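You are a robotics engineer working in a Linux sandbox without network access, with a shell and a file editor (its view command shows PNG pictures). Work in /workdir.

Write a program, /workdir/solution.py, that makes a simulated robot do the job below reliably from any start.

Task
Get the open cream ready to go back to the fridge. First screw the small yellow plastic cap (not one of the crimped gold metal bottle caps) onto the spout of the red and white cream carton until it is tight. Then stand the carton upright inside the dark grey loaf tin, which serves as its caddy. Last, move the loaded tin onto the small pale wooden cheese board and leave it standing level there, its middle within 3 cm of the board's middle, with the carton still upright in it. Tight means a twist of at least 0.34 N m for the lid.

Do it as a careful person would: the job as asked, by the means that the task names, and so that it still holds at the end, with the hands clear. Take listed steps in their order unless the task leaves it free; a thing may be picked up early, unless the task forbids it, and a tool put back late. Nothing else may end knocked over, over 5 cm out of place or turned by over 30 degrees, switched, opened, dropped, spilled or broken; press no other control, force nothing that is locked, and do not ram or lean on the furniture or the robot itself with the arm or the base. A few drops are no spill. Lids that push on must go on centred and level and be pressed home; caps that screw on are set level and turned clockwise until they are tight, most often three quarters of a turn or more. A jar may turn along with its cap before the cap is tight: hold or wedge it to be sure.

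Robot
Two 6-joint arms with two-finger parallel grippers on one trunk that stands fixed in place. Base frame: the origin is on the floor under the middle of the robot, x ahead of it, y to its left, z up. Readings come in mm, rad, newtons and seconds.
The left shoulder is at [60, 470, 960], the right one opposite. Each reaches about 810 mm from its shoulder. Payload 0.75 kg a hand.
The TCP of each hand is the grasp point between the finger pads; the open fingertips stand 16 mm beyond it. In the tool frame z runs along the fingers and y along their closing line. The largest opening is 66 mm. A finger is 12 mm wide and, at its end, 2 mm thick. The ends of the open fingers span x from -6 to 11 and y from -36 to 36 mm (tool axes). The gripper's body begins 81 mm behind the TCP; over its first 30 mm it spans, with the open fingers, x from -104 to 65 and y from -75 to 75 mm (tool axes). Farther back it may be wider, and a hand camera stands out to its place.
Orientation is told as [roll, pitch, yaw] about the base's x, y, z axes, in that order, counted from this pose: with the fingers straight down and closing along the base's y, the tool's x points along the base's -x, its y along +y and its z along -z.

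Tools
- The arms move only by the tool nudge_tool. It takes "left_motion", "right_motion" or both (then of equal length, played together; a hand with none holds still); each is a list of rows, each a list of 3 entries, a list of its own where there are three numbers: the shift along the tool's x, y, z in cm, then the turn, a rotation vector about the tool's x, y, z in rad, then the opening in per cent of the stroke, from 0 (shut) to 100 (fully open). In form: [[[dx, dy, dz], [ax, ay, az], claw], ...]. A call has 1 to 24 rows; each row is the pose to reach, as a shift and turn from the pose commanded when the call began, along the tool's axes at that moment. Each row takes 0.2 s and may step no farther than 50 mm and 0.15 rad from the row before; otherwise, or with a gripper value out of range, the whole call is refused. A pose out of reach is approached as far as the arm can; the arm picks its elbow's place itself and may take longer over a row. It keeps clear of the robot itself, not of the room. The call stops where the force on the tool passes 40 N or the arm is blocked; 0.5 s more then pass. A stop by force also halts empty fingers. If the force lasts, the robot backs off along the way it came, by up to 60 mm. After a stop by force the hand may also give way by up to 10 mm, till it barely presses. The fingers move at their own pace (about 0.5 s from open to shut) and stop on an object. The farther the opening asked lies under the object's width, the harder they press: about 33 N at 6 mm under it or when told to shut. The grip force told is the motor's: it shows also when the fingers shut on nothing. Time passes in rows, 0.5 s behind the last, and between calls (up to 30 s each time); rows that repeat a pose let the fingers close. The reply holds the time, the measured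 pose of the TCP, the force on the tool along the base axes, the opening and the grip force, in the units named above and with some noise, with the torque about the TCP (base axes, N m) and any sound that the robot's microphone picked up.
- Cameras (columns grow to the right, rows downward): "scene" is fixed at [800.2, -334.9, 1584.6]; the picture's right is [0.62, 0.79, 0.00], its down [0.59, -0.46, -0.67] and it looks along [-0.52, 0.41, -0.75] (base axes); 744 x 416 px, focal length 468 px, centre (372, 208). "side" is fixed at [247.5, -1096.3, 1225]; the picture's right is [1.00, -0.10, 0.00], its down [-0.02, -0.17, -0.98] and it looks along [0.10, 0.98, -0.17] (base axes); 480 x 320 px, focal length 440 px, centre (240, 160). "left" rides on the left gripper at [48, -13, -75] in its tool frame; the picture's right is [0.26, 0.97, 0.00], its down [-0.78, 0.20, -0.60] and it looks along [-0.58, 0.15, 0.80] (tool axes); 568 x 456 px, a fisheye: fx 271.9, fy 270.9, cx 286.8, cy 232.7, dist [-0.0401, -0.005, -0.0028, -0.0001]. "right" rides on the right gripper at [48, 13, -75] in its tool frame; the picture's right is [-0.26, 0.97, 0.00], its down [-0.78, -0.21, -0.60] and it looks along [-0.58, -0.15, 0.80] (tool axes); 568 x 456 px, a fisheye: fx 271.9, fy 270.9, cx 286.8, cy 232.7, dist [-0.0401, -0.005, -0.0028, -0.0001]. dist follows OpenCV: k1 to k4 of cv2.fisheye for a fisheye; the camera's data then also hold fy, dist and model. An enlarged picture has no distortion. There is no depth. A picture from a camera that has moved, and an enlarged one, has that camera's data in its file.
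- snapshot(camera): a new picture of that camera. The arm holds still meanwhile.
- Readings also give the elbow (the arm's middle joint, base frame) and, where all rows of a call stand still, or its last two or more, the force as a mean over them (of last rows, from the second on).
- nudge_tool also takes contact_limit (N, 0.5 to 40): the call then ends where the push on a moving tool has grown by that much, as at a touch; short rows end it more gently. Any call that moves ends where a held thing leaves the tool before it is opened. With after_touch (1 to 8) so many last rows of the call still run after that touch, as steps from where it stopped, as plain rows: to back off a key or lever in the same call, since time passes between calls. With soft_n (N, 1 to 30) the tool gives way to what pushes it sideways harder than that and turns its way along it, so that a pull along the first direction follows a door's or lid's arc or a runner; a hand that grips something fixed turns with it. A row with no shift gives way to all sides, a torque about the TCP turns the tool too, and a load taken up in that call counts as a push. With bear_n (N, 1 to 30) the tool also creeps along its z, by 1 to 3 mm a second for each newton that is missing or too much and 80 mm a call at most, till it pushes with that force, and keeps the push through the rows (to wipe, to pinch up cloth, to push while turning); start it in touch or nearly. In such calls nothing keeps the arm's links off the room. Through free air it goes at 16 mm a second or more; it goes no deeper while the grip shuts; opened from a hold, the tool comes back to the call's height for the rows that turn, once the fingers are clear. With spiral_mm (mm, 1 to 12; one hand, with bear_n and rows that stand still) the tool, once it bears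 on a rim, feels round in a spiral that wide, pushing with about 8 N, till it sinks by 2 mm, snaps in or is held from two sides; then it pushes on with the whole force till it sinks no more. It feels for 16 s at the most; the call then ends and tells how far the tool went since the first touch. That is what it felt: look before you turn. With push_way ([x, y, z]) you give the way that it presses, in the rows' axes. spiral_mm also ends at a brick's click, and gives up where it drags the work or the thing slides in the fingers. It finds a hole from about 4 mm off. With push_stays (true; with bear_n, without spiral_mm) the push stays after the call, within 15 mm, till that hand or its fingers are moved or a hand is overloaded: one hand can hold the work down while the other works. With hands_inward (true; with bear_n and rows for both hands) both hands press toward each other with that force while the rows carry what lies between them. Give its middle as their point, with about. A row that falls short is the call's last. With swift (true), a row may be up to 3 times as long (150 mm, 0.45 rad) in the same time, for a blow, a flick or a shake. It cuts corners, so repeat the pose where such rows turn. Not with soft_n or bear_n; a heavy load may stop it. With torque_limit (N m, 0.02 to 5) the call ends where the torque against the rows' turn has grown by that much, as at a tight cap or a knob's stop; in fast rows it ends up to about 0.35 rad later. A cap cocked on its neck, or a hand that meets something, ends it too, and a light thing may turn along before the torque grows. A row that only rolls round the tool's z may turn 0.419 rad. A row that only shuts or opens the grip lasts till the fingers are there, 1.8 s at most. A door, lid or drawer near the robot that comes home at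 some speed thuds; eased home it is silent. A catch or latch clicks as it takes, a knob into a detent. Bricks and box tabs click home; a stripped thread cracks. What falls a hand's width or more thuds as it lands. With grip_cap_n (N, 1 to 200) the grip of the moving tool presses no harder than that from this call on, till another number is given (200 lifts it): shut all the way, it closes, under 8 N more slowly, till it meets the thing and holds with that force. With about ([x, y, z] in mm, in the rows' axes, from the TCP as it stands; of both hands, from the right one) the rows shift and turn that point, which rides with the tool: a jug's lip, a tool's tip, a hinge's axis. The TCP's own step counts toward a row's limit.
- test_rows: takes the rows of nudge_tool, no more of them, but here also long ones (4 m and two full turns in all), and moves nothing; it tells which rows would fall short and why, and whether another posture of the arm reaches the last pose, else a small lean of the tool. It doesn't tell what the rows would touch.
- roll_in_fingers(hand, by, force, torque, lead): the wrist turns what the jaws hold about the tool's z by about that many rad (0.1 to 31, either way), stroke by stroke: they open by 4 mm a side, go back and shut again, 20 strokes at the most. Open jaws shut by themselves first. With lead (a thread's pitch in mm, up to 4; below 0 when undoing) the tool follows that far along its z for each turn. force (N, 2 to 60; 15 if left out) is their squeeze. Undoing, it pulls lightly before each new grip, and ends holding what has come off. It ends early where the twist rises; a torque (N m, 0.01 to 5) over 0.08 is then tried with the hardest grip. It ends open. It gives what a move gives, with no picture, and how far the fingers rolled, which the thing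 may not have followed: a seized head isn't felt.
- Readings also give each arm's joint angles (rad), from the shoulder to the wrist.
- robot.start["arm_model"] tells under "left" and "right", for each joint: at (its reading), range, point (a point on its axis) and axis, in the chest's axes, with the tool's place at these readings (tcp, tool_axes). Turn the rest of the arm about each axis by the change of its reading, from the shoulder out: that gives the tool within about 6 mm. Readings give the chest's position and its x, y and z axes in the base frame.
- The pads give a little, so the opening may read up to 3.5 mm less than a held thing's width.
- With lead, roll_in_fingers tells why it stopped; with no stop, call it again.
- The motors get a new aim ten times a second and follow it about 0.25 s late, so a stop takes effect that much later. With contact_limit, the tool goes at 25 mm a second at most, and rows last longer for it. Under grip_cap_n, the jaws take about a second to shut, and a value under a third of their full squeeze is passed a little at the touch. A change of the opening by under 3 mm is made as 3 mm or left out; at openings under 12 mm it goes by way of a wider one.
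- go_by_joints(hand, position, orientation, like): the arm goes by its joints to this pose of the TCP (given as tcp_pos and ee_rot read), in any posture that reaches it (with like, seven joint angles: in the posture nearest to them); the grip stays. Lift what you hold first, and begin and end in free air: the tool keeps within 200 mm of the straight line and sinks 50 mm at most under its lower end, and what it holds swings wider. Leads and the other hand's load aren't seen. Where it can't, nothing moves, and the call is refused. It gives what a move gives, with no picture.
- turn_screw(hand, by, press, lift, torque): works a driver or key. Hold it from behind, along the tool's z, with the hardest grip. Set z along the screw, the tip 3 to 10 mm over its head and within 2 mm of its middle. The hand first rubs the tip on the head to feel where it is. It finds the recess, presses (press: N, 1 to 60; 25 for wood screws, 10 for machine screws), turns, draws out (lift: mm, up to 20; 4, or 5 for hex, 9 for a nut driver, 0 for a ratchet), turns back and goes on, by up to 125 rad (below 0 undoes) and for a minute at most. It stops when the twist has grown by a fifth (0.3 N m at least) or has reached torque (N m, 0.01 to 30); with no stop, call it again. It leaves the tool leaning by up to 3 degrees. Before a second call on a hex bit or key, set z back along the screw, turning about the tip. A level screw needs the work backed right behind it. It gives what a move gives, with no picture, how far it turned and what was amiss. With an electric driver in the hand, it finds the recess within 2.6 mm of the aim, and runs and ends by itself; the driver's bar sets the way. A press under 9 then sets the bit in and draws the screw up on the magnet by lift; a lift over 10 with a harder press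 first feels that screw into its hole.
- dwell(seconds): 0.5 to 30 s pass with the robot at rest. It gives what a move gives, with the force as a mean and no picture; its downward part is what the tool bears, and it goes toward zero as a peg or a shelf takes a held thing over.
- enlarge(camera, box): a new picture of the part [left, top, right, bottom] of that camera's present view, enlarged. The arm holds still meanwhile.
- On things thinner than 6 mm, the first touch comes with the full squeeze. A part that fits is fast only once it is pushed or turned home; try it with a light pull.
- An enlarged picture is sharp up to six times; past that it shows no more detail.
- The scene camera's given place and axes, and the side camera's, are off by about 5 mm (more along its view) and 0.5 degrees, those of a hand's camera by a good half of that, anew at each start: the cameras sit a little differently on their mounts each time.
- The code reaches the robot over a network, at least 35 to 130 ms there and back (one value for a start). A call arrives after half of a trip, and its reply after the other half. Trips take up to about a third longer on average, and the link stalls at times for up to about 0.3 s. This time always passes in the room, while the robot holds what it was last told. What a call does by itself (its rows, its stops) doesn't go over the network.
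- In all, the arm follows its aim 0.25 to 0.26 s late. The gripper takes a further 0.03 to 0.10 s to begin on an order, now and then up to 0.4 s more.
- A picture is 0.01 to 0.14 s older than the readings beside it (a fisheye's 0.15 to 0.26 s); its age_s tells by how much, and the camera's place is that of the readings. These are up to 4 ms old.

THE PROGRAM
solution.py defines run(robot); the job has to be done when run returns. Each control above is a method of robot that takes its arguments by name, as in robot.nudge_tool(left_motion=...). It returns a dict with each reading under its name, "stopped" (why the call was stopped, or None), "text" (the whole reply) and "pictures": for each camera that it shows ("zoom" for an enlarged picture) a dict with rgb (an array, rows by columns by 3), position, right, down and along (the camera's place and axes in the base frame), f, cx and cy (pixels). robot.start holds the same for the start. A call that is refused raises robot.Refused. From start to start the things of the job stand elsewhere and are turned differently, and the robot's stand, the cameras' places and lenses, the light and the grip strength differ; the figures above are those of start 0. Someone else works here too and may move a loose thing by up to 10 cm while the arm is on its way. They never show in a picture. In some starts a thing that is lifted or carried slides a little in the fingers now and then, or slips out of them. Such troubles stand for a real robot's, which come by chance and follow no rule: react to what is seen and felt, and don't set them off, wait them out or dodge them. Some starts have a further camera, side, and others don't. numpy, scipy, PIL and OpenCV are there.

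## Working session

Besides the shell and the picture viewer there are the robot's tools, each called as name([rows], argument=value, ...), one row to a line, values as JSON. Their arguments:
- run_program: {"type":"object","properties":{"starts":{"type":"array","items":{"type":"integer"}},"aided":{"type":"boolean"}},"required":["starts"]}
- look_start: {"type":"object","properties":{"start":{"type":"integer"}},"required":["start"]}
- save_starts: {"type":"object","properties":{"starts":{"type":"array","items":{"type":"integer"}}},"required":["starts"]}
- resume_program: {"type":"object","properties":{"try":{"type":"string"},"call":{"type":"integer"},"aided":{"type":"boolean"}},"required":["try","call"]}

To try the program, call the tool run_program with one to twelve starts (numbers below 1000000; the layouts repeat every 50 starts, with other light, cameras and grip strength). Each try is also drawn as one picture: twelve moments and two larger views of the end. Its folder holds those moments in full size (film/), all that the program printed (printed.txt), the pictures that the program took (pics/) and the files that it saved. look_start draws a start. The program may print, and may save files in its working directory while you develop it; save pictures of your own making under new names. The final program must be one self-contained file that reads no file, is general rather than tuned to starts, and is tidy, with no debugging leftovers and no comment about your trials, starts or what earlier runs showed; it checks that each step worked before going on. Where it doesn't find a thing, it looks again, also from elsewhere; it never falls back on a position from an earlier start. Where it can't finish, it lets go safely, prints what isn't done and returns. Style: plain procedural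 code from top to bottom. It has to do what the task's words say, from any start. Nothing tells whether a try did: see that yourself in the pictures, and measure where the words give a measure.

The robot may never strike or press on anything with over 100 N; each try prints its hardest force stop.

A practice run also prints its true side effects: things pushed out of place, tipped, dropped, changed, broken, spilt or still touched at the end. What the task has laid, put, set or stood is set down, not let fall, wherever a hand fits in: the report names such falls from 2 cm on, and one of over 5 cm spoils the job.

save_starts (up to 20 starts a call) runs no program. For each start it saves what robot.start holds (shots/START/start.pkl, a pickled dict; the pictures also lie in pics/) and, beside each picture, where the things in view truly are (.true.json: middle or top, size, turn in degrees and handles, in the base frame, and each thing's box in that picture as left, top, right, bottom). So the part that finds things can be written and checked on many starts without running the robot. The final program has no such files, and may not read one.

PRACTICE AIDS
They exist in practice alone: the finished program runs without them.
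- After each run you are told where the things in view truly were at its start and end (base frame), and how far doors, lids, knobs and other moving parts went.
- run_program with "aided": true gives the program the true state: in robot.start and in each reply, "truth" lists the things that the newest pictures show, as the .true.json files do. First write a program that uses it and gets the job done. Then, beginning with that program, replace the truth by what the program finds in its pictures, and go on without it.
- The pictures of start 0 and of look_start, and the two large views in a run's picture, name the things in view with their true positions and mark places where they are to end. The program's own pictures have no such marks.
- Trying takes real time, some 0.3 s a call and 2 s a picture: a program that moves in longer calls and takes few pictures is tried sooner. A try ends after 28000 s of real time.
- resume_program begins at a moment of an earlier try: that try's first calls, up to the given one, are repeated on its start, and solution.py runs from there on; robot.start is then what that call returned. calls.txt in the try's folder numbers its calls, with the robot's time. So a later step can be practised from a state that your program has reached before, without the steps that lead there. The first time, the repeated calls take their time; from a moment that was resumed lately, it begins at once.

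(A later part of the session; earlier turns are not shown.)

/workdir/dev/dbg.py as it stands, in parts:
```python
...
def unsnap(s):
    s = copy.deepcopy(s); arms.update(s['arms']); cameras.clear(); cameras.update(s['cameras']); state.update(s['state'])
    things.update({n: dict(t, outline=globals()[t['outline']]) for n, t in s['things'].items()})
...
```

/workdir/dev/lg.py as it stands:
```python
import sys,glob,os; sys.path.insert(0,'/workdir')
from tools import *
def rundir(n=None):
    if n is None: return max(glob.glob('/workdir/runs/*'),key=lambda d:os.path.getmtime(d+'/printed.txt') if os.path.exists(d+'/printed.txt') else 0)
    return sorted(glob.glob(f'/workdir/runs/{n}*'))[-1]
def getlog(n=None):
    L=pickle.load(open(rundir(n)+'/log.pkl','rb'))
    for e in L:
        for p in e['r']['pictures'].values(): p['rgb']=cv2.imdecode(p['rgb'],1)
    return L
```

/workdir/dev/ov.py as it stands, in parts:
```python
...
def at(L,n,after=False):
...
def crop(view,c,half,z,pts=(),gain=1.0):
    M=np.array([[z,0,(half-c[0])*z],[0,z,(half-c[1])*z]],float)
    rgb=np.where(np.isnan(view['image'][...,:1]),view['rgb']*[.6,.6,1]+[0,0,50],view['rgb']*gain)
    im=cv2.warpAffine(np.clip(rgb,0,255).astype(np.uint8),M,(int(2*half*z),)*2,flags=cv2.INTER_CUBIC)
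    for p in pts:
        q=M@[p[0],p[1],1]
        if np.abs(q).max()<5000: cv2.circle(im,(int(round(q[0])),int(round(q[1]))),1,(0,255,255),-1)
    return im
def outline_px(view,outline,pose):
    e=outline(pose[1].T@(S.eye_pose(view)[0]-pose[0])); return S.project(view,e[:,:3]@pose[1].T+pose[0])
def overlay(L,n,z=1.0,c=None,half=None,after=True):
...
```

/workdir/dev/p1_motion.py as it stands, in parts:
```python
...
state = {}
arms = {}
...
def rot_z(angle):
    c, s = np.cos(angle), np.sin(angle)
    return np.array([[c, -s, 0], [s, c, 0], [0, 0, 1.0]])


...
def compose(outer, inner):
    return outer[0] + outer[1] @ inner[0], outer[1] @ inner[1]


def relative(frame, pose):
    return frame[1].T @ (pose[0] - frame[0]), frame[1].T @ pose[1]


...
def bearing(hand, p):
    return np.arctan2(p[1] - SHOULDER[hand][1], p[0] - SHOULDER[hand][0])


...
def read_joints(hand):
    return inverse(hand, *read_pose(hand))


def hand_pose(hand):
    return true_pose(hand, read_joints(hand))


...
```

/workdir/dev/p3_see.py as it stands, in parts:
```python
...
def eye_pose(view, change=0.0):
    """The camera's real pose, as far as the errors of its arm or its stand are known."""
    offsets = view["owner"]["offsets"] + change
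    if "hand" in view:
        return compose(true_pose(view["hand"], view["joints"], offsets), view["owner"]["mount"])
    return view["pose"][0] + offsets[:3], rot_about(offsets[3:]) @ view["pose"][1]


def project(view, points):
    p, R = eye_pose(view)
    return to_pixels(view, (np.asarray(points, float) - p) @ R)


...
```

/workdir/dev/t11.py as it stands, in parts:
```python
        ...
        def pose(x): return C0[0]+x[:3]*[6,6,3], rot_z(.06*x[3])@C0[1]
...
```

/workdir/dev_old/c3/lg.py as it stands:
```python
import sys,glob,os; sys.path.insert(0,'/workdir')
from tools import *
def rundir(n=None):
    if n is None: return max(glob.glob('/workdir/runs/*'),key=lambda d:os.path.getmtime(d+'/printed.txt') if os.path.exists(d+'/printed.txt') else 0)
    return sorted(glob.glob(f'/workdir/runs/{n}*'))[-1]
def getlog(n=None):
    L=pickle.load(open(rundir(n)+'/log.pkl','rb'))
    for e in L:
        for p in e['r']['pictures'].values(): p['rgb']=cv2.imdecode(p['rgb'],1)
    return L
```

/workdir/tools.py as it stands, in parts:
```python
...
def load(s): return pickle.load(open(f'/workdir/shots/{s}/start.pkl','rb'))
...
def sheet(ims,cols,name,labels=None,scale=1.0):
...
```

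```bash
cd /workdir; cat > dev/sum.py <<'E'
import sys,glob,re
import numpy as np
def nums(s): return [float(x) for x in re.findall(r'-?\d+\.?\d*',s)]
for d in sorted(glob.glob(f'runs/{sys.argv[1]}*'),key=lambda d:int(d.split('start')[1])):
    out=[]; fmax=0
    for l in open(d+'/trace.txt'):
        l=l.rstrip(); m=re.match(r'\[(\d+) #(\d+)\] (.*)',l)
        if not m: out.append(l[:150]); continue
        n,t=m.group(2),m.group(3).strip()
        if ' F [' in t: fmax=max(fmax,np.linalg.norm(nums(t.split(' F ')[1].split(']')[0])))
        if t.startswith('close on'): out.append(f'#{n} take {t.split()[2]}')
        elif t.startswith('cap height'): out.append('h'+t.split()[2])
        elif t.startswith('load'):
            v=nums(t)
            if np.linalg.norm(v[1:4])>4.5 or np.linalg.norm(v[4:7])>3 or v[0]<{'cap':.35,'carton':.33,'tin':.42}[t.split()[1]]: out.append(f'#{n} {t.split()[1]} q{v[0]} d{[round(x) for x in v[1:4]]} r{[round(x) for x in v[4:7]]}')
        elif t.startswith(('TROUBLE','STOPPED','hangs','NOTE')): out.append(f'#{n} '+t[:70])
        elif t.startswith('seen'):
            for name,e in re.findall(r'(\w+) \[[^\]]*\] -?\d+ q[\d.]+ e(\[[^\]]*\])',t):
                if np.linalg.norm(nums(e))>9 and int(n)>14: out.append(f'#{n} {name} err {e}')
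    print(d[5:],f'Fmax {fmax:.0f}:','; '.join(out).replace(', ',','))
E
python3 dev/sum.py 023
```

```text
023_start0 Fmax 25: #15 take carton; #27 carton err [10.4  1.8]; #29 carton err [10.3  1.9]; #31 carton err [9.9 1.8]; #32 take carton; #40 take cap; h127.50; h124.75; #88 take tin; #91 tin q0.38 d[0,0,0] r[0,0,0]; #94 tin q0.28 d[0,0,0] r[0,0,0]; #94 hangs from rim [386.  -28.1 881.3]; #96 TROUBLE the right hand cannot reach [332. -25. 926.]; #98 tin q0.23 d[0,0,0] r[0,0,0]; #115 take tin; #118 tin q0.39 d[0,0,0] r[0,0,0]; #124 tin q0.39 d[0,0,0] r[0,0,0]
023_start1 Fmax 25: #14 take cap; #27 take carton; #42 take carton; #49 take cap; h129.00; h125.50; #103 take tin; #106 tin q0.21 d[0,0,0] r[0,0,0]; #113 tin q0.09 d[0,0,0] r[0,0,0]; #120 tin q0.11 d[0,0,0] r[0,0,0]; #127 tin q0.15 d[0,0,0] r[0,0,0]; #130 tin q0.21 d[0,0,0] r[0,0,0]; #133 tin q0.09 d[0,0,0] r[0,0,0]; #136 tin q0.1 d[0,0,0] r[0,0,0]
023_start3 Fmax 25: #13 take carton; #28 take carton; #35 take cap; h128.00; h125.50; #69 carton q0.49 d[-4,-1,1] r[1,-1,0]; #69 TROUBLE the right hand has no free way to [ 373. -108. 1042.]; #80 take carton; #84 TROUBLE the right hand has no free way to [ 360. -158. 1041.]; #95 take carton; #99 TROUBLE the right hand has no free way to [ 360. -157. 1037.]; #110 take carton; #114 TROUBLE the right hand has no free way to [ 360. -158. 1041.]; #125 take carton; #129 TROUBLE the right hand has no free way to [ 360. -158. 1037.]; #140 take carton; #144 TROUBLE the right hand has no free way to [ 359. -157. 1039.]
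023_start4 Fmax 24: #13 take cap; #26 take carton; #40 carton err [9.1 0.5]; #41 take carton; #48 take cap; h133.75; h133.75; h128.25; h126.00; #133 take tin; #136 tin q0.22 d[0,0,0] r[0,0,0]; #139 tin q0.2 d[0,0,0] r[0,0,0]; #142 tin q0.27 d[0,0,0] r[0,0,0]; #145 tin q0.22 d[0,0,0] r[0,0,0]; #148 tin q0.19 d[0,0,0] r[0,0,0]; #151 tin q0.24 d[0,0,0] r[0,0,0]; #154 tin q0.24 d[0,0,0] r[0,0,0]
023_start5 Fmax 20: #13 take carton; #28 take carton; #36 take cap; h128.38; h126.00; #72 carton q0.35 d[-5,0,2] r[0,0,0]; #85 take tin; #88 tin q0.27 d[0,0,0] r[0,0,0]; #91 tin q0.27 d[0,0,0] r[0,0,0]; #94 tin q0.3 d[0,0,0] r[0,0,0]; #97 tin q0.24 d[0,0,0] r[0,0,0]; #100 tin q0.33 d[0,0,0] r[0,0,0]; #103 tin q0.31 d[0,0,0] r[0,0,0]; #106 tin q0.27 d[0,0,0] r[0,0,0]; #109 tin q0.32 d[0,0,0] r[0,0,0]; #112 tin q0.3 d[0,0,0] r[0,0,0]
023_start6 Fmax 22: #14 take tin; #17 tin q0.17 d[0,0,0] r[0,0,0]; #29 take carton; #44 take carton; #52 take cap; h128.00; h125.25; #102 take tin
023_start7 Fmax 26: #13 take carton; #28 take carton; #35 take cap; h127.50; h125.50; #203 take tin; #232 carton err [ 0.7 -9.4]
023_start8 Fmax 16: #14 take cap; #27 take carton; #42 take carton; #49 take cap; h127.50; h125.25; #95 take tin
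023_start9 Fmax 30: #16 carton err [-1.8  8.9]; #16 tin err [-1.1  9. ]; #22 take tin; #25 tin q0.65 d[6,-2,-1] r[1,1,3]; #34 cap err [-1.7  9. ]; #36 cap err [-1.4  9.4]; #37 take carton; #52 take carton; #59 take cap; #63 carton err [-2.1 10. ]; h134.25; #76 carton err [-2.8 11.5]; h131.00; #87 carton err [-1.3 13. ]; h131.25; #100 carton err [-1.5 14.1]; h135.75; #113 carton err [-1.5 13.5]; h130.25; #126 carton err [-0.9 14.9]; h137.00; #139 carton err [-0.1 15.8]; h137.25; #149 TROUBLE the cap does not take the thread; #163 tin err [-1.7  9.1]; #163 cap err [-0.1  9.5]; #169 take carton; #173 cap err [0.  9.7]; #175 cap err [0.1 9.5]; #176 take cap; #180 carton err [ 1.1 10.6]; h128.75; h125.25; #210 TROUBLE the right hand has no free way to [ 389. -203. 1038.]; #220 tin err [-1.2  9.1]; #226 take carton; #230 TROUBLE the right hand has no free way to [ 389. -203. 1039.]; #235 tin err [-1.   9.1]; #235 carton err [-4.2  8.3]; #238 carton err [-4.2  8.1]; #240 carton err [-4.2  8. ]; #241 take carton; #243 carton q0.37 d[-2,-3,3] r[1,0,1]; #245 TROUBLE the right hand has no free way to [ 389. -202. 1041.]; #250 tin err [-1.1  9.1]; #256 take carton; #258 carton q0.4 d[-1,-3,3] r[1,0,1]; #260 TROUBLE the right hand has no free way to [ 389. -204. 1041.]; #265 tin err [-1.   9.1]; #271 take carton; #273 carton q0.39 d[-2,-3,3] r[1,0,1]; #275 TROUBLE the right hand has no free way to [ 389. -203. 1042.]
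023_start10 Fmax 30: #14 take tin; #17 tin q0.41 d[0,0,0] r[0,0,0]; #29 take carton; #44 take carton; #52 take cap; h134.50; h134.50; h134.50; h128.25; h126.00; #138 take tin; #141 tin q0.35 d[0,0,0] r[0,0,0]; #144 tin q0.31 d[0,0,0] r[0,0,0]; #147 tin q0.35 d[0,0,0] r[0,0,0]; #150 tin q0.35 d[0,0,0] r[0,0,0]; #153 tin q0.35 d[0,0,0] r[0,0,0]; #156 tin q0.35 d[0,0,0] r[0,0,0]; #159 tin q0.36 d[0,0,0] r[0,0,0]
023_start11 Fmax 18: #15 take carton; #17 carton q0.51 d[1,-4,4] r[1,1,2]; #22 take cap; h129.00; h125.62; #69 take tin; #72 tin q0.22 d[0,0,0] r[0,0,0]; #75 tin q0.17 d[0,0,0] r[0,0,0]; #78 tin q0.23 d[0,0,0] r[0,0,0]; #81 tin q0.19 d[0,0,0] r[0,0,0]; #84 tin q0.18 d[0,0,0] r[0,0,0]; #87 tin q0.19 d[0,0,0] r[0,0,0]; #90 tin q0.21 d[0,0,0] r[0,0,0]; #93 tin q0.25 d[0,0,0] r[0,0,0]
023_start13 Fmax 19: #13 take carton; #28 take carton; #32 board err [-0.2  9.4]; #36 take cap; h128.00; h125.00; #75 tin err [0.1 9.3]; #75 board err [ 0.1 10.2]; #88 take tin; #91 tin q0.24 d[0,0,0] r[0,0,0]; #95 board err [-0.1  9.7]; #98 tin q0.25 d[0,0,0] r[0,0,0]; #98 hangs from rim [ 333.  -178.4  885.7]; #102 board err [-0.2  9.7]; #103 TROUBLE the right hand cannot reach [ 280. -177.  940.]; #105 tin q0.4 d[0,0,0] r[0,0,0]; #107 TROUBLE the right hand cannot reach [ 295. -184.  925.]; #109 tin q0.32 d[0,0,0] r[0,0,0]; #111 TROUBLE the right hand cannot reach [ 295. -184.  925.]; #113 tin q0.33 d[0,0,0] r[0,0,0]; #115 TROUBLE the right hand cannot reach [ 295. -184.  925.]; #117 tin q0.37 d[0,0,0] r[0,0,0]; #119 TROUBLE the right hand cannot reach [ 295. -184.  925.]; #121 tin q0.33 d[0,0,0] r[0,0,0]; #123 TROUBLE the right hand cannot reach [ 295. -184.  925.]
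```

```bash
cd /workdir; cat > dev/moved.py <<'E'
import sys,glob,pickle
import numpy as np
N={'lid':'cap','light cream carton':'carton','loaf tin':'tin','cheese board':'board','butter dish':'dish'}
for d in sorted(glob.glob(f'runs/{sys.argv[1]}*'),key=lambda d:int(d.split('start')[1])):
    L=pickle.load(open(d+'/log.pkl','rb')); last={}; out=[]
    for i,e in enumerate(L):
        held=set().union(*[set(a['held']) for x in L[max(0,i-2):i+2] for a in x['snap']['arms'].values()])
        if 'carton' in held: held.add('cap')
        for n in held: last.pop(n,None)
        for t in e['r'].get('truth',[]):
            n=N.get(t['name'])
            if n and 'centre' in t and t['centre'][0]<760 and n not in held:
                c=np.array(t['centre'])
                if n in last and np.linalg.norm(c-last[n][1])>6: out.append(f"{n} #{last[n][0]}-{e['n']} {last[n][1]}->{c} y{t['yaw']} t{t['tilt']}")
                last[n]=(e['n'],c)
    if out: print(d[5:],'; '.join(out))
E
python3 dev/moved.py 023;python3 dev/moved.py 020; grep -v "  seen\|   turn" runs/023_start0/trace.txt | sed -n '/close on tin/,/TROUBLE/p' | head -14 | cut -c1-230;  grep -v "  seen\|   turn" runs/023_start13/trace.txt | sed -n '/close on tin/,/TROUBLE/p' | head -24 | cut -c1-230
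```

```text
023_start0 tin #24-25 [359. -64. 895.]->[397. -32. 895.] y89.0 t0
023_start3 tin #22-23 [374. -36. 895.]->[369. -59. 895.] y90.0 t0; tin #23-24 [369. -59. 895.]->[362. -88. 895.] y90.0 t0
023_start4 tin #35-36 [355. -58. 895.]->[ 366. -116.  895.] y90.0 t0; tin #36-37 [ 366. -116.  895.]->[ 368. -127.  895.] y90.0 t0
023_start9 tin #9-10 [376. 116. 895.]->[394. 167. 895.] y90.0 t0
020_start2 board #83-84 [525. -53. 872.]->[629.   6. 872.] y92.0 t0; dish #83-84 [650.  67. 872.]->[747.  89. 872.] y71.0 t1
[158 #88] close on tin miss [-1.6  0.6 -0.2]
[159 #89] gripped r p [347.7 -29.2 910. ] F [1.2 1.3 0.4] M [0.15, 0.18, 0.03] o 4.00 g 32.90 q5 141.51 
[159 #89]    TRUE tin [398, -32, 896] y90 t1
[161 #90] lifted r p [348.8 -27.7 918.2] F [ 4.8  9.3 -9. ] M [-0.23, 0.33, 0.0] o 4.00 g 32.80 q5 142.33 
[161 #90]    TRUE tin [398, -31, 903] y89 t0 carton [388, 28, 939] y-1 t0
[161 #91]   load tin 0.38 moved [0. 0. 0.] [0. 0. 0.] tilt [ 0.6 -0.4]
[163 #93] over [348.3 -27.3 957. ] r p [349.  -25.9 961. ] F [-3.1 -0.6 -6.3] M [-0.39, 0.08, -0.11] o 9.00 g 33.50 q5 143.30 
[163 #93]    TRUE cap [459, 17, 994] y-99 t27 carton [430, 19, 936] y-5 t27 tin [391, -34, 908] y87 t17 board [525, -41, 872] y90 t0
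[163 #94]   load tin 0.28 moved [0. 0. 0.] [0. 0. 0.] tilt [-0.4 -0.5]
[163 #94] hangs from rim [386.  -28.1 881.3]
[163 #94]    TRUE tin [391, -34, 908] y87 t17
[166 #96] low r p [332.  -24.7 944.4] F [1.4 2.1 1.2] M [-0.49, 0.57, -0.28] o 9.00 g 32.80 q5 168.81 
[166 #96]    TRUE tin [385, -32, 903] y90 t5 carton [404, 23, 936] y-2 t5
[166 #96] TROUBLE the right hand cannot reach [332. -25. 926.]
[154 #88] close on tin miss [ 1.9  1.4 -1.2]
[156 #89] gripped r p [ 294.  -184.4  909. ] F [ 1.  -1.7  0.2] M [0.44, 0.09, -0.02] o 3.90 g 29.30 q5 142.09 
[156 #89]    TRUE tin [349, -192, 896] y90 t1
[157 #90] lifted r p [ 294.7 -183.1  926.7] F [ 3.4  3.6 -6.3] M [-0.54, 0.65, -0.08] o 3.90 g 28.60 q5 142.10 
[157 #90]    TRUE tin [350, -190, 914] y91 t1 carton [345, -131, 950] y0 t1
[157 #91]   load tin 0.24 moved [0. 0. 0.] [0. 0. 0.] tilt [-0.1 -0.3]
[166 #97] over [ 294.7 -182.6  956.1] r p [ 295.1 -179.1  964.1] F [-1.4  1.8 -2.1] M [-0.33, 0.17, -0.1] o 9.80 g 28.90 q5 141.56 
[166 #97]    TRUE cap [390, -130, 999] y-105 t18 carton [371, -129, 937] y-14 t18 tin [343, -194, 908] y88 t18 board [498, -90, 872] y90 t0
[166 #98]   load tin 0.25 moved [0. 0. 0.] [0. 0. 0.] tilt [-1.1 -1.2]
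[166 #98] hangs from rim [ 333.  -178.4  885.7]
[166 #98]    TRUE tin [343, -194, 908] y88 t18
[173 #103] TROUBLE the right hand cannot reach [ 280. -177.  940.]
```

```bash
cd /workdir; for s in 4 10 9; do echo == $s; grep -v "   turn" runs/023_start$s/trace.txt | sed -n '/close on cap/,$p' | grep -A1 "held cap\|hover\|sunk\|cap height\|load cap" | grep -v '^--' | sed 's/ M \[[^]]*\]//; s/ g [0-9.]* q5.*//; s/ tin .*//' | cut -c1-150 | awk '/TRUE/{sub(/.*TRUE/,"");printf " |%s",$0;next}{printf "\n%s",$0}' | grep -v "gripped\|lifted\|load carton" | head -36; echo; done
```

```text
== 4

[27 #16]   load cap 0.54 moved [0.4 0.2 1.2] [0. 0. 0.] tilt [ 0.5 -0.3]
[30 #17] over [403.3 302.3 894.8] l p [403.  302.7 896.1] F [ 5.3 -2.1 -2.2] o 26.00
[95 #52]   load cap 0.57 moved [ 1.2 -0.3  3.5] [0. 0. 0.] tilt [ 0.  -0.3]
[95 #52]   seen left carton [338.8 171.3] 44 q0.50 e[-2.2  0.3]
[95 #52] held cap [ 2.5 -0.3 21.1] | cap [342, 189, 1020] y-110 t1 carton [341, 171, 927] y41 t1
[102 #57] hover [ 337.3  173.4 1013.3] l p [ 337.3  174.2 1015.6] F [-2.5 -1.5  3.2] o 26.00 | cap [339, 173, 999] y-109 t1 carton [341, 171, 927] y41 t1
[105 #59] sunk -0.6 l p [ 339.4  174.5 1013.9] F [ 4.5 -5.9 18.4] o 26.00 | cap [341, 173, 998] y-109 t7 carton [342, 170, 927] y41 t0
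[107 #61] cap height 133.75 0.95 32 | cap [340, 174, 995] y-156 t21 carton [341, 171, 927] y41 t1
[113 #65]   load cap 0.41 moved [0.1 0.3 2. ] [0. 0. 0.] tilt [-0.3 -0. ]
[113 #65]   seen left carton [340.2 170.9] 45 q0.49 e[-1.8 -0.1]
[113 #65] held cap [ 2.6 -0.  23.1] | cap [332, 189, 1021] y-113 t20 carton [342, 171, 927] y41 t0
[115 #66] hover [ 338.2  174.5 1015.3] l p [ 338.4  174.3 1019.4] F [ 1.6 -0.4  6.8] o 26.00 | cap [340, 172, 1003] y-112 t20 carton [342, 171, 927] y41 t0
[118 #68] sunk 3.4 l p [ 338.5  173.7 1011.8] F [ 9.5 -8.3 20.7] o 26.00 | cap [341, 172, 995] y-112 t21 carton [342, 170, 926] y41 t0
[121 #70] cap height 133.75 0.98 32 | cap [341, 173, 995] y-158 t21 carton [342, 171, 927] y41 t0
[126 #74]   load cap 0.44 moved [-0.1  0.1  0.2] [0. 0. 0.] tilt [-0.1 -0.4]
[126 #74]   seen left carton [340.1 171.1] 45 q0.53 e[-1.9  0.1]
[126 #74] held cap [ 2.5  0.1 23.2] | cap [334, 189, 1020] y-112 t20 carton [342, 171, 927] y41 t0
[132 #79] hover [ 338.2  172.  1015.4] l p [ 338.1  171.7 1019.3] F [ 2.5 -6.9 15.7] o 26.00 | cap [339, 170, 1002] y-111 t17 carton [342, 170, 927] y41 t0
[136 #81] sunk -0.2 l p [ 339.   170.1 1015.6] F [ 3.6 -9.  21.9] o 26.00 | cap [340, 168, 998] y-110 t0 carton [342, 170, 926] y41 t0
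[138 #83] cap height 128.25 1.14 31 | cap [340, 172, 994] y-154 t1 carton [341, 171, 927] y41 t1
[159 #100] cap height 126.00 0.87 31 | cap [340, 173, 991] y-25 t1 carton [340, 172, 927] y40 t1

== 10

[112 #57]   load cap 0.63 moved [ 1.4 -0.   0.7] [0. 0. 0.] tilt [-0.1 -0.1]
[112 #57]   seen left carton [353.3 106. ] 34 q0.54 e[-0.7 -2. ]
[112 #57] held cap [ 2.5 -0.  18.5] | cap [349, 127, 1021] y15 t0 carton [354, 108, 927] y-54 t0
[119 #62] hover [ 352.2  108.3 1010.7] l p [ 351.9  109.9 1014.3] F [-10.5   9.2  -1.1] o 25.80 | cap [352, 111, 999] y15 t0 carton [354, 108, 927] y-54 t0
[122 #64] sunk -3.0 l p [ 352.4  110.  1013.7] F [  9.  -12.9  25.1] o 25.80 | cap [352, 110, 998] y15 t1 carton [354, 107, 927] y-54 t0
[124 #66] cap height 134.50 1.00 26 | cap [354, 113, 998] y-30 t2 carton [354, 107, 927] y-54 t0
[130 #70]   load cap 0.70 moved [ 0.3 -0.1 -0.2] [0. 0. 0.] tilt [-0.  -0.1]
[130 #70]   seen left carton [353.  106.1] 35 q0.53 e[-1.  -1.9]
[130 #70] held cap [ 2.8 -0.1 18.4] | cap [345, 127, 1021] y14 t3 carton [354, 108, 927] y-54 t0
[134 #73] hover [ 351.   110.1 1010.6] l p [ 350.8  110.  1014.8] F [-0.5 -1.6  7.6] o 25.80 | cap [351, 111, 998] y14 t3 carton [354, 107, 927] y-54 t0
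[138 #75] sunk -3.5 l p [ 351.4  109.8 1014. ] F [ 1.9 -3.6 20.8] o 25.80 | cap [352, 110, 998] y14 t4 carton [354, 107, 926] y-54 t0
[140 #77] cap height 134.50 0.90 25 | cap [353, 113, 998] y-31 t4 carton [354, 107, 926] y-54 t0
[146 #81]   load cap 0.77 moved [-0.1 -0.   0. ] [0. 0. 0.] tilt [-0.2 -0.1]
[146 #81]   seen left carton [352.3 106.7] 37 q0.51 e[-1.7 -1.3]
[146 #81] held cap [ 2.7 -0.1 18.4] | cap [345, 129, 1022] y14 t4 carton [354, 108, 927] y-54 t0
[152 #86] hover [ 350.1  107.8 1010.6] l p [ 349.7  107.8 1015.2] F [-2.3 -0.4  5.4] o 25.80 | cap [350, 108, 999] y14 t4 carton [354, 107, 927] y-54 t0
[156 #88] sunk -4.3 l p [ 350.5  108.4 1014.8] F [  6.4 -10.2  26.4] o 25.80 | cap [351, 108, 999] y14 t5 carton [354, 107, 926] y-54 t0
[158 #90] cap height 134.50 0.91 21 | cap [352, 114, 998] y-30 t4 carton [354, 107, 927] y-54 t1
[164 #94]   load cap 0.67 moved [ 0.   0.  -0.2] [0. 0. 0.] tilt [-0.1  0.2]
[164 #94]   seen left carton [352.5 106.3] 37 q0.50 e[-1.5 -0.7]
[164 #94] held cap [ 2.8 -0.1 18.2] | cap [345, 127, 1021] y14 t4 carton [354, 107, 927] y-54 t0
[170 #98] hover [ 352.9  108.7 1010.4] l p [ 352.9  108.9 1014.2] F [-4.7  1.7  4.6] o 25.80 | cap [353, 109, 998] y14 t3 carton [354, 107, 927] y-54 t0
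[173 #100] sunk 0.1 l p [ 354.5  108.  1010.2] F [ 0.6 -2.3 13.7] o 25.80 | cap [355, 107, 994] y13 t0 carton [355, 107, 927] y-53 t0
[175 #102] cap height 128.25 1.03 25 | cap [353, 109, 994] y-32 t1 carton [354, 108, 927] y-53 t1
[196 #118] cap height 126.00 0.97 30 | cap [353, 110, 991] y111 t1 carton [353, 109, 927] y-55 t1

== 9

[122 #63]   load cap 0.72 moved [ 0.9 -0.   2.4] [0. 0. 0.] tilt [ 0.2 -0.7]
[122 #63]   seen left carton [369.9 150. ] 44 q0.53 e[-2.1 10. ]
[122 #63] held cap [ 2.8 -0.  18.6] | cap [365, 156, 1019] y-125 t0 carton [372, 140, 927] y133 t0
[128 #68] hover [ 368.4  152.5 1010.8] l p [ 369.8  155.2 1015.1] F [-2.5 -2.   5.7] o 26.20 | cap [371, 144, 999] y-124 t1 carton [371, 140, 927] y133 t0
[131 #70] sunk -4.1 l p [ 371.   156.3 1014.9] F [ 7.  -8.9 26.9] o 26.20 | cap [373, 145, 999] y-125 t3 carton [372, 139, 926] y133 t0
[134 #72] cap height 134.25 1.03 30 | cap [371, 143, 998] y-170 t3 carton [371, 140, 927] y133 t1
[139 #76]   load cap 0.53 moved [0.2 0.2 0.2] [0. 0. 0.] tilt [-0.2  0.1]
[139 #76]   seen left carton [369.2 151.5] 43 q0.55 e[-2.8 11.5]
[139 #76] held cap [ 3.   0.2 18.8] | cap [363, 157, 1022] y-126 t9 carton [372, 140, 927] y133 t0
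[144 #79] hover [ 367.   155.6 1011. ] l p [ 367.   156.1 1013.9] F [-0.8 -0.4  3. ] o 26.20 | cap [369, 144, 998] y-126 t9 carton [371, 140, 927] y133 t0
[147 #81] sunk -2.0 l p [ 368.1  154.8 1013. ] F [ 5.9 -6.3 20.4] o 26.20 | cap [370, 143, 997] y-126 t11 carton [372, 139, 926] y132 t0
[149 #83] cap height 131.00 1.03 26 | cap [369, 142, 995] y-172 t6 carton [371, 140, 927] y133 t1
[155 #87]   load cap 0.79 moved [ 0.2 -0.  -1.1] [0. 0. 0.] tilt [-0.2  0.2]
[155 #87]   seen left carton [368.7 154. ] 43 q0.50 e[-1.3 13. ]
[155 #87] held cap [ 3.2  0.2 17.7] | cap [362, 159, 1023] y-127 t2 carton [370, 141, 930] y134 t2
[161 #92] hover [ 366.4  155.4 1009.9] l p [ 367.2  156.2 1012.7] F [-1.5  2.1  0.9] o 26.20 | cap [369, 144, 1000] y-126 t2 carton [371, 140, 928] y134 t2
[164 #94] sunk -1.8 l p [ 369.5  153.8 1011.7] F [ 10.2 -11.3  23.4] o 26.20 | cap [372, 141, 999] y-127 t3 carton [372, 139, 927] y134 t2
[167 #96] cap height 131.25 1.06 20 | cap [370, 142, 995] y-171 t2 carton [371, 140, 927] y134 t2
[172 #100]   load cap 0.68 moved [ 0.2 -0.1  0.9] [0. 0. 0.] tilt [-0.   0.2]
[172 #100]   seen left carton [369.5 154.1] 43 q0.48 e[-1.5 14.1]
[172 #100] held cap [ 3.5  0.1 18.5] | cap [361, 160, 1024] y-125 t1 carton [371, 140, 927] y134 t2
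[179 #105] hover [ 369.5  157.2 1010.7] l p [ 368.7  156.6 1015.8] F [ 5.  -7.9 11.1] o 26.20 | cap [371, 143, 999] y-124 t1 carton [370, 140, 927] y134 t2
[182 #107] sunk -4.4 l p [ 370.9  155.7 1015.1] F [ 4.3 -8.5 24.1] o 26.20 | cap [373, 142, 999] y-124 t1 carton [371, 139, 927] y133 t1
[184 #109] cap height 135.75 1.14 29 | cap [371, 142, 999] y-169 t2 carton [370, 140, 927] y134 t2
[190 #113]   load cap 0.69 moved [0.5 0.1 0.9] [0. 0. 0.] tilt [-0.5  0.5]
[190 #113]   seen left carton [370.5 152.5] 44 q0.57 e[-1.5 13.5]
[190 #113] held cap [ 4.   0.2 19.5] | cap [361, 158, 1022] y-124 t1 carton [372, 139, 927] y134 t1
[196 #118] hover [ 369.5  154.5 1011.7] l p [ 368.9  154.  1016.7] F [-2.1 -2.8  5.6] o 26.20 | cap [371, 140, 999] y-123 t2 carton [372, 139, 927] y134 t1
[199 #120] sunk 0.2 l p [ 371.3  154.2 1011.5] F [-5.4  0.4 13.3] o 26.20 | cap [373, 140, 994] y-124 t1 carton [372, 139, 927] y133 t1
[202 #122] cap height 130.25 1.03 31 | cap [371, 141, 994] y-169 t1 carton [371, 139, 927] y134 t1
[207 #126]   load cap 0.74 moved [ 0.1 -0.1 -0.2] [0. 0. 0.] tilt [-0.2  0.3]
[207 #126]   seen left carton [371.1 153.9] 44 q0.55 e[-0.9 14.9]
[207 #126] held cap [ 4.   0.  19.2] | cap [363, 156, 1020] y-124 t1 carton [372, 139, 927] y134 t2
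[214 #131] hover [ 366.8  157.4 1011.4] l p [ 366.2  156.8 1016.6] F [-0.7 -3.9  6.3] o 26.20 | cap [368, 142, 999] y-124 t2 carton [372, 139, 927] y134 t1
[217 #133] sunk -4.0 l p [ 368.5  156.6 1015.5] F [  6.9 -10.1  27.1] o 26.20 | cap [370, 142, 999] y-124 t2 carton [372, 139, 927] y133 t1
```

```bash
cd /workdir; cat > dev/t19.py <<'E'
import sys; sys.path.insert(0,'dev')
from ov import *
ims=[];lab=[]
for run,ns in (('023_start10',(66,90,102)),('023_start9',(72,83,122)),('023_start4',(61,83))):
    L=getlog(run)
    for n in ns:
        v=at(L,n); pose=S.compose(S.hand_pose('right'),S.arms['right']['held']['carton'])
        c=S.project(v,pose[0]+130*S.UP)
        pts=list(outline_px(v,S.open_carton_outline,pose))
        ims.append(crop(v,c,75,2.5,pts)); lab.append(f'{run[9:]} {n}')
        print(run,n,S.relative(pose,S.eye_pose(v))[0],c)
sheet(ims,4,'a.jpg',lab)
E
python3 dev/t19.py
```

```text
023_start10 66 [-73.25 -15.76 157.86] [230.83  73.46]
023_start10 90 [-73.25 -15.76 157.86] [227.59  74.71]
023_start10 102 [-73.25 -15.76 157.86] [237.51  71.25]
023_start9 72 [-70.5  -13.11 164.66] [238.94  90.29]
023_start9 83 [-70.5  -13.11 164.66] [236.42  91.61]
023_start9 122 [-70.5  -13.11 164.66] [234.79  92.54]
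023_start4 61 [-65.82 -14.92 156.5 ] [248.1   77.58]
023_start4 83 [-65.82 -14.92 156.5 ] [246.24  78.95]
```

View /workdir/v/a.jpg

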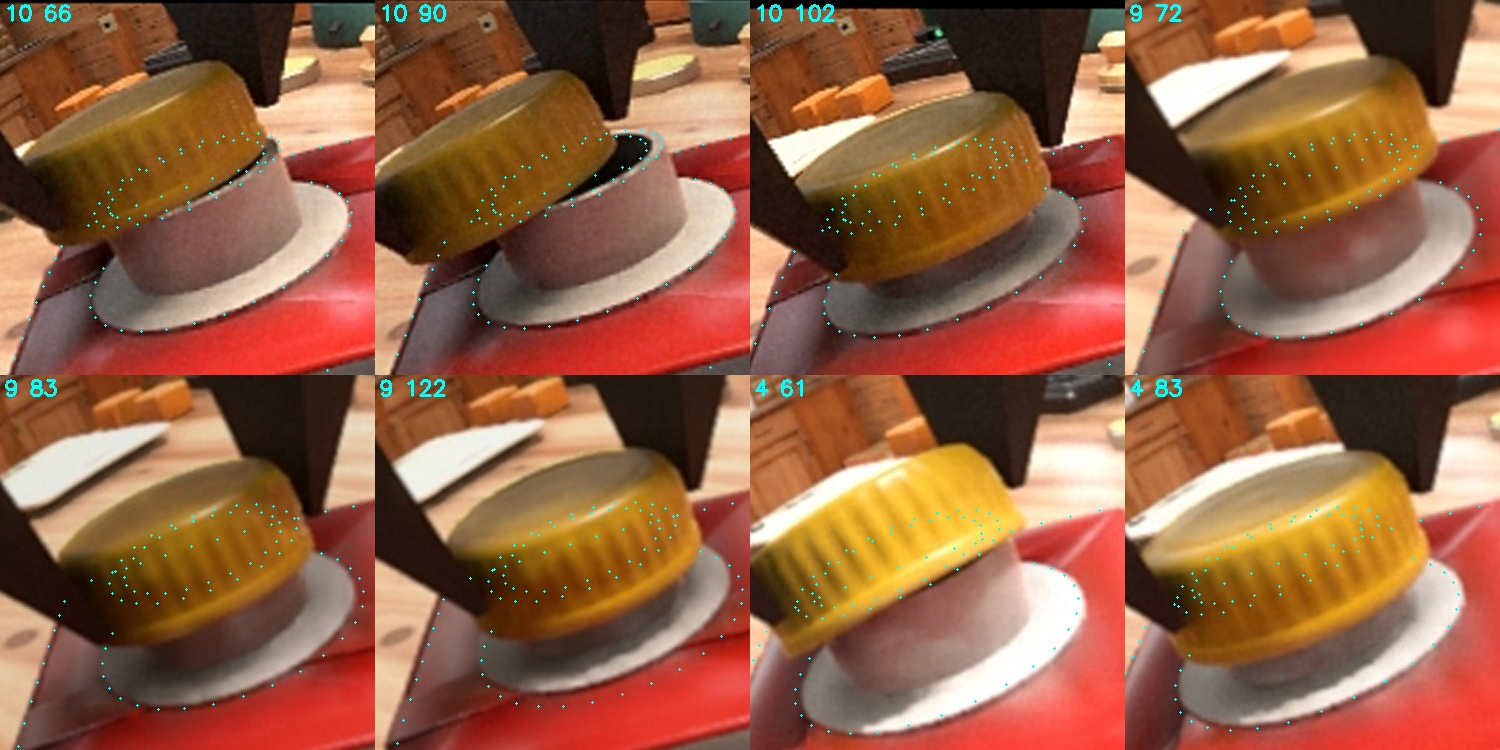

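```bash
cd /workdir; cat > dev/t20.py <<'E'
import sys,re; sys.path.insert(0,'dev')
from ov import *
import pickle
for s in (0,1,3,4,5,6,7,8,9,10,11,13):
    L=pickle.load(open(f'runs/023_start{s}/log.pkl','rb')); T=open(f'runs/023_start{s}/trace.txt').read()
    for (a,),(b,tgt) in list(zip([(int(x),) for x in re.findall(r'#(\d+)\] held cap',T)],re.findall(r'#(\d+)\] hover \[([^\]]*)\]',T)))[:2]:
        b=int(b); tgt=np.array(tgt.split(),float); out=''
        for n in range(a+1,b+1):
            e=L[n]; S.unsnap(L[n+1]['snap']); S.state['reply']=e['r']
            p,R=S.hand_pose('left'); B=S.rot_z(S.bearing('left',p)); m=(p-tgt)@B
            out+=f' ({m[0]:.1f},{m[1]:.1f},{m[2]:.1f})'
        q=S.read_joints('left')
        print(s,f'q2 {q[2]:.2f}',out)
E
python3 dev/t20.py; grep "   turn" runs/023_start7/trace.txt | awk 'NR%12==1' | cut -c1-60;  grep -A1 "sunk" runs/023_start7/trace.txt | cut -c1-200
```

```text
0 q2 1.27  (0.7,0.3,3.9) (0.4,0.4,3.0) (0.3,-0.1,2.7)
1 q2 1.34  (1.0,-1.3,3.3) (0.9,-1.2,3.4) (0.6,-1.1,3.4) (0.3,-0.8,3.6) (0.1,-0.6,3.6)
3 q2 1.38  (0.3,-2.6,2.8) (0.4,-2.4,2.7) (0.3,-2.2,2.8) (0.5,-0.6,2.8) (0.1,1.8,2.5)
4 q2 1.52  (1.2,-2.4,2.1) (0.3,-1.6,2.6) (0.3,-1.5,2.6) (0.4,-0.4,2.4) (-0.6,0.5,2.3)
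4 q2 1.52  (0.3,0.0,4.1)
5 q2 1.35  (-0.4,-1.3,2.5) (-0.0,-1.3,2.2) (0.1,-1.1,2.2) (0.3,-0.9,2.3) (-0.2,-0.6,2.3)
6 q2 1.12  (-0.2,-1.5,2.8) (-0.0,-0.5,2.9) (-0.1,-0.4,3.0) (-0.1,0.6,2.9) (0.1,0.7,2.9)
7 q2 1.17  (-0.4,-2.3,5.0) (-0.6,0.1,4.4) (-0.7,0.3,4.5) (-0.6,0.3,4.7) (-0.4,0.2,4.9)
8 q2 1.28  (0.8,-1.0,2.5) (-0.4,-0.3,1.0)
9 q2 1.26  (2.7,-3.0,4.4) (2.5,-2.8,4.4) (-0.4,-1.6,4.6) (-0.7,-1.1,4.6) (-1.0,2.9,4.3)
9 q2 1.30  (0.8,-2.1,4.4) (0.5,-0.2,4.0) (-0.3,0.4,2.9)
10 q2 1.24  (1.0,-1.5,3.5) (0.5,-1.6,3.5) (0.3,-1.5,3.6) (-0.3,-0.9,3.5) (-1.4,0.7,3.6)
10 q2 1.25  (0.7,-0.5,4.0) (0.1,-0.6,4.0) (0.0,-0.2,4.2)
11 q2 1.10  (1.5,-2.6,3.7) (-0.1,0.6,4.0) (-0.1,0.6,4.1) (-0.2,0.5,4.2)
13 q2 1.17  (-1.1,-1.3,3.4) (0.1,-0.8,3.4) (-0.4,1.6,2.3) (-0.4,0.7,2.7) (-0.3,0.7,2.8)
[78 #48]    turn -103.06 0.09 [ 334.2   80.1 1004.4] [322.7 
[95 #60]    turn 87.79 0.37 [ 335.5   81.4 1002.5] [322.4  7
[75 #45] sunk 2.3 l p [ 335.2   79.8 1005.3] F [ 6.7 -9.9 22.7] M [0.28, 0.66, -0.03] o 26.10 g 33.10 q5 -164.46 
[75 #45]    TRUE cap [336, 85, 994] y119 t0 carton [336, 85, 926] y-164 t0
```

```bash
cd /workdir; grep -v "   turn\|TRUE" runs/023_start7/trace.txt | sed -n '/cap height 125/,$p' | cut -c1-170 | head -42
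```

```text
[96 #62] cap height 125.50 0.95 31
[105 #66] lifted r p [324.4  78.1 964.1] F [ 3.4 16.8 -5.4] M [-0.01, 0.16, -0.16] o 53.50 g 15.10 q5 -74.08 
[105 #67]   load carton 0.47 moved [-1.2  0.4  0.7] [ 0.8 -0.6 -0.8] tilt [-1.3  0.8]
[110 #68] over [ 346.  -106.  1040.5] r p [ 346.9 -106.1 1041.6] F [-0.8 -7.9 -7.1] M [0.02, 0.0, 0.14] o 53.50 g 15.10 q5 -69.13 
[110 #69]   load carton 0.44 moved [0.2 0.1 0.2] [ 0.3  0.2 -0.2] tilt [-0.5  0.2]
[110 #70]   seen scene tin [ 364.1 -159.7] 90 q0.70 e[ 0.1 -3.7] board [ 525.5 -111. ] 90 q0.73 e[ 0.5 -3. ]
[115 #71] low r p [ 343.4 -102.6  967.4] F [0.9 2.7 2.7] M [-0.1, -0.03, -0.31] o 53.50 g 15.10 q5 -55.32 
[118 #72] down [ 346.5 -105.5  954.4] goal [ 364.1 -104.7  864. ] r p [ 343.2 -104.5  954.9] F [-1.4 -4.1  2.6] M [-0.05, -0.02, 0.31] o 53.50 g 15.50 q5 -53.17 
[118 #73] let go r p [ 342.7 -105.1  953.8] F [-0.2  2.6  2.5] M [-0.13, -0.25, -0.12] o 65.70 g 0.10 q5 -52.69 
[121 #75]   seen right carton [ 358.2 -102.6] 1 q0.38 e[ 4.2 -3.6] tin [ 365.7 -159.8] 90 q0.77 e[ 1.7 -3.8]
[121 #75] tin grasp right [ 0.3 54.2 49.6] [ 47.5   1.2 125.6  14.3  25.8 122.4]
[134 #79]   seen right carton [ 357.8 -101. ] 2 q0.57 e[ 3.8 -2. ] board [ 526.4 -110.7] 90 q0.52 e[ 1.4 -2.7]
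[138 #81]   seen right tin [ 365.8 -159.4] 90 q0.48 e[ 1.8 -3.4] carton [ 357.8 -100.6] 2 q0.56 e[ 3.8 -1.6] board [ 526.6 -110.4] 90 q0.63 e[ 1.6 -2.4]
[138 #81] tin grasp right [ 2.4 54.6 50.8] [ 51.9   3.1 120.4  -3.6  34.8 142.9]
[140 #83]   seen right carton [ 357.9 -100.7] 1 q0.51 e[ 3.9 -1.7]
[143 #85]   seen right tin [ 365.8 -159.4] 90 q0.46 e[ 1.8 -3.4] carton [ 357.9 -101.1] 1 q0.52 e[ 3.9 -2.1] board [ 526.5 -110.1] 90 q0.53 e[ 1.5 -2.1]
[143 #85] tin grasp right [ 2.4 54.6 50.8] [ 51.9   3.1 120.5  -3.8  34.8 143. ]
[145 #87]   seen right carton [ 358.  -101.2] 1 q0.50 e[ 4.  -2.2]
[149 #89]   seen right carton [ 358.  -101.1] 1 q0.53 e[ 4.  -2.1] board [ 526.4 -110.1] 90 q0.55 e[ 1.4 -2.1]
[149 #90]   seen scene tin [ 365.6 -158.8] 90 q0.55 e[ 1.6 -2.8] carton [ 355.2 -102.9] 1 q0.59 e[ 1.2 -3.9] board [ 526.6 -109.7] 90 q0.76 e[ 1.6 -1.7]
[149 #90] tin grasp right [ 0.3 54.2 49.6] [ 48.    1.4 125.5  14.1  25.9 123.7]
[153 #92]   seen right carton [ 355.6 -101.9] 1 q0.57 e[ 1.6 -2.9] board [ 526.4 -110.1] 90 q0.43 e[ 1.4 -2.1]
[157 #94]   seen right tin [ 365.1 -159.5] 90 q0.50 e[ 1.1 -3.5] carton [ 356.4 -101.2] 1 q0.57 e[ 2.4 -2.2] board [ 526.7 -109.8] 90 q0.62 e[ 1.7 -1.8]
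[157 #94] tin grasp right [ 2.4 54.6 50.8] [ 51.8   3.2 120.1  -3.3  35.2 142.7]
[159 #96]   seen right carton [ 356.3 -101.5] 1 q0.51 e[ 2.3 -2.5]
[162 #98]   seen right carton [ 356.4 -101.8] 1 q0.54 e[ 2.4 -2.8] board [ 526.4 -109.6] 90 q0.53 e[ 1.4 -1.6]
[162 #99]   seen scene tin [ 365.6 -158.9] 90 q0.55 e[ 1.6 -2.9] carton [ 355.  -103.1] 1 q0.58 e[ 1.  -4.1] board [ 526.5 -109.7] 90 q0.76 e[ 1.5 -1.7]
[162 #99] tin grasp right [ 0.3 54.2 49.6] [ 47.9   1.4 125.3  14.2  26.  123.8]
[166 #101]   seen right carton [ 355.4 -102.2] 1 q0.57 e[ 1.4 -3.2] board [ 526.4 -110.3] 90 q0.48 e[ 1.4 -2.3]
[169 #103]   seen right tin [ 364.9 -159.6] 90 q0.49 e[ 0.9 -3.6] carton [ 356.1 -101.3] 1 q0.58 e[ 2.1 -2.3] board [ 526.6 -109.8] 90 q0.64 e[ 1.6 -1.8]
[169 #103] tin grasp right [ 2.4 54.6 50.8] [ 51.9   3.2 120.1  -3.3  35.3 142.8]
[171 #105]   seen right carton [ 356.3 -101.5] 0 q0.46 e[ 2.3 -2.5]
[174 #107]   seen right carton [ 356.3 -101.6] 0 q0.50 e[ 2.3 -2.6] board [ 526.3 -109.7] 90 q0.47 e[ 1.3 -1.7]
[174 #108]   seen scene tin [ 365.5 -158.9] 90 q0.57 e[ 1.5 -2.9] carton [ 354.9 -103. ] 0 q0.60 e[ 0.9 -4. ] board [ 526.4 -109.7] 90 q0.76 e[ 1.4 -1.7]
[174 #108] tin grasp right [ 0.3 54.2 49.6] [ 48.1   1.5 125.2  13.9  26.1 124.2]
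[178 #110]   seen right carton [ 355.3 -102.4] 0 q0.56 e[ 1.3 -3.4] board [ 526.2 -110.1] 90 q0.44 e[ 1.2 -2.1]
[181 #112]   seen right tin [ 364.8 -159.7] 90 q0.51 e[ 0.8 -3.7] carton [ 355.9 -101.7] 1 q0.58 e[ 1.9 -2.7] board [ 526.7 -109.7] 90 q0.61 e[ 1.7 -1.7]
[181 #112] tin grasp right [ 2.4 54.6 50.8] [ 51.9   3.2 120.   -3.4  35.4 142.9]
[184 #114]   seen right carton [ 356.  -101.7] 0 q0.48 e[ 2.  -2.7]
[187 #116]   seen right carton [ 356.  -101.9] -0 q0.51 e[ 2.  -2.9] board [ 526.5 -109.6] 90 q0.50 e[ 1.5 -1.6]
[187 #117]   seen scene tin [ 365.4 -159. ] 90 q0.58 e[ 1.4 -3. ] carton [ 354.8 -103.2] 0 q0.60 e[ 0.8 -4.2] board [ 526.3 -109.7] 90 q0.77 e[ 1.3 -1.7]
[187 #117] tin grasp right [ 0.3 54.2 49.6] [ 48.1   1.5 125.2  13.7  26.2 124.4]
```

```bash
cd /workdir; cat > dev/t21.py <<'E'
import sys; sys.path.insert(0,'dev')
from ov import *
ims=[];lab=[]
for run,ns in (('023_start7',(77,83)),('023_start1',(106,)),('023_start4',(136,)),('023_start5',(88,)),('023_start11',(75,))):
    L=getlog(run)
    for n in ns:
        ims.append(overlay(L,n,1.0,(284,220),250)); lab.append(f'{run[9:]} {n}')
sheet(ims,3,'a.jpg',lab)
E
python3 dev/t21.py
```

```text
Traceback (most recent call last):
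  File "/workdir/dev/t21.py", line 7, in <module>
    ims.append(overlay(L,n,1.0,(284,220),250)); lab.append(f'{run[9:]} {n}')
               ~~~~~~~^^^^^^^^^^^^^^^^^^^^^^^
  File "/workdir/dev/ov.py", line 25, in overlay
    v=at(L,n,after); pts=[]
  File "/workdir/dev/ov.py", line 13, in at
    return S.hand_view(h,e['r']['pictures'][h]) if h in S.arms else S.room_view(h,e['r']['pictures'][h])
                         ~~~~~~~~~~~~~~~~~~^^^
KeyError: 'left'
```

View /workdir/v/a.jpg

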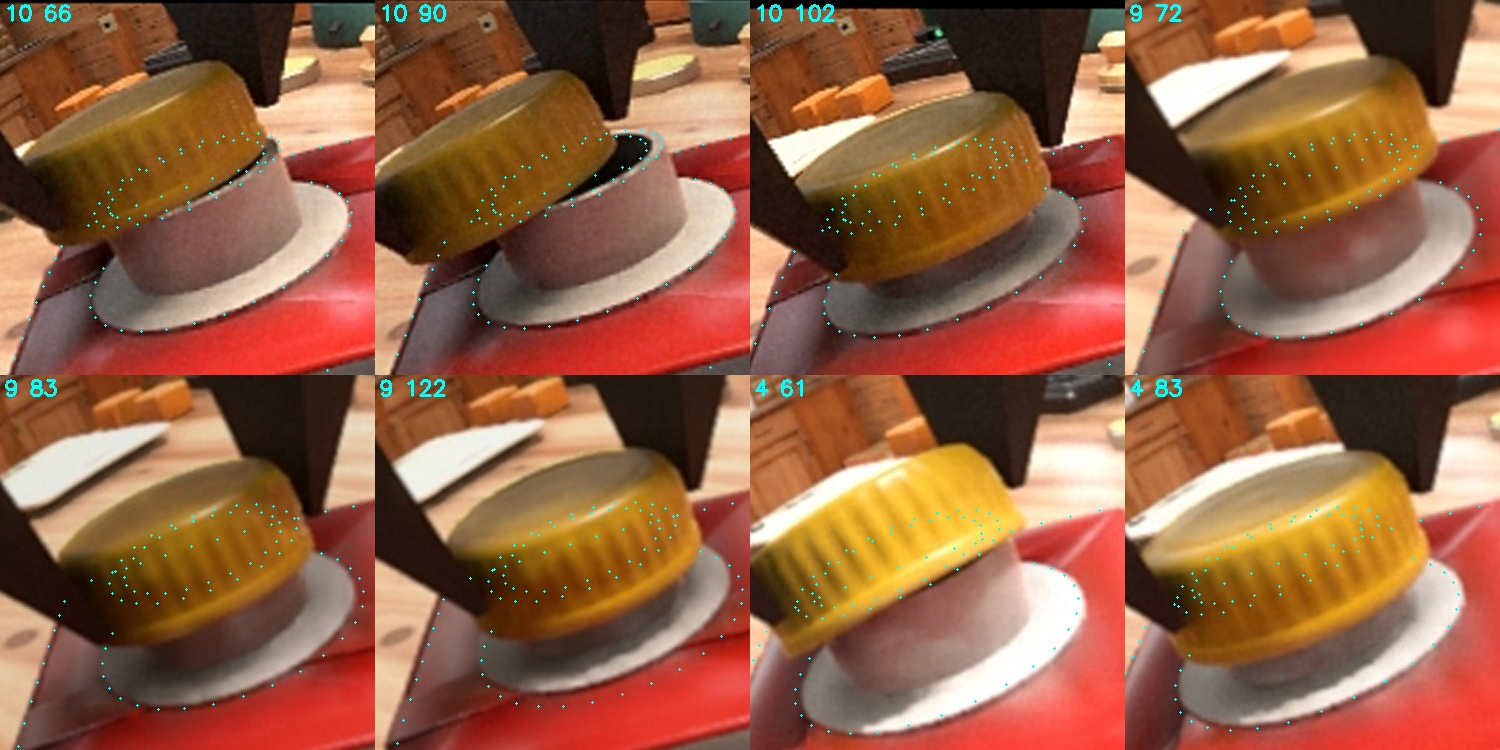

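```bash
cd /workdir; sed -i 's/(77,83)/(83,87)/' dev/t21.py; python3 dev/t21.py
```

```text
Traceback (most recent call last):
  File "/workdir/dev/t21.py", line 7, in <module>
    ims.append(overlay(L,n,1.0,(284,220),250)); lab.append(f'{run[9:]} {n}')
               ~~~~~~~^^^^^^^^^^^^^^^^^^^^^^^
  File "/workdir/dev/ov.py", line 25, in overlay
    v=at(L,n,after); pts=[]
  File "/workdir/dev/ov.py", line 13, in at
    return S.hand_view(h,e['r']['pictures'][h]) if h in S.arms else S.room_view(h,e['r']['pictures'][h])
                         ~~~~~~~~~~~~~~~~~~^^^
KeyError: 'left'
```

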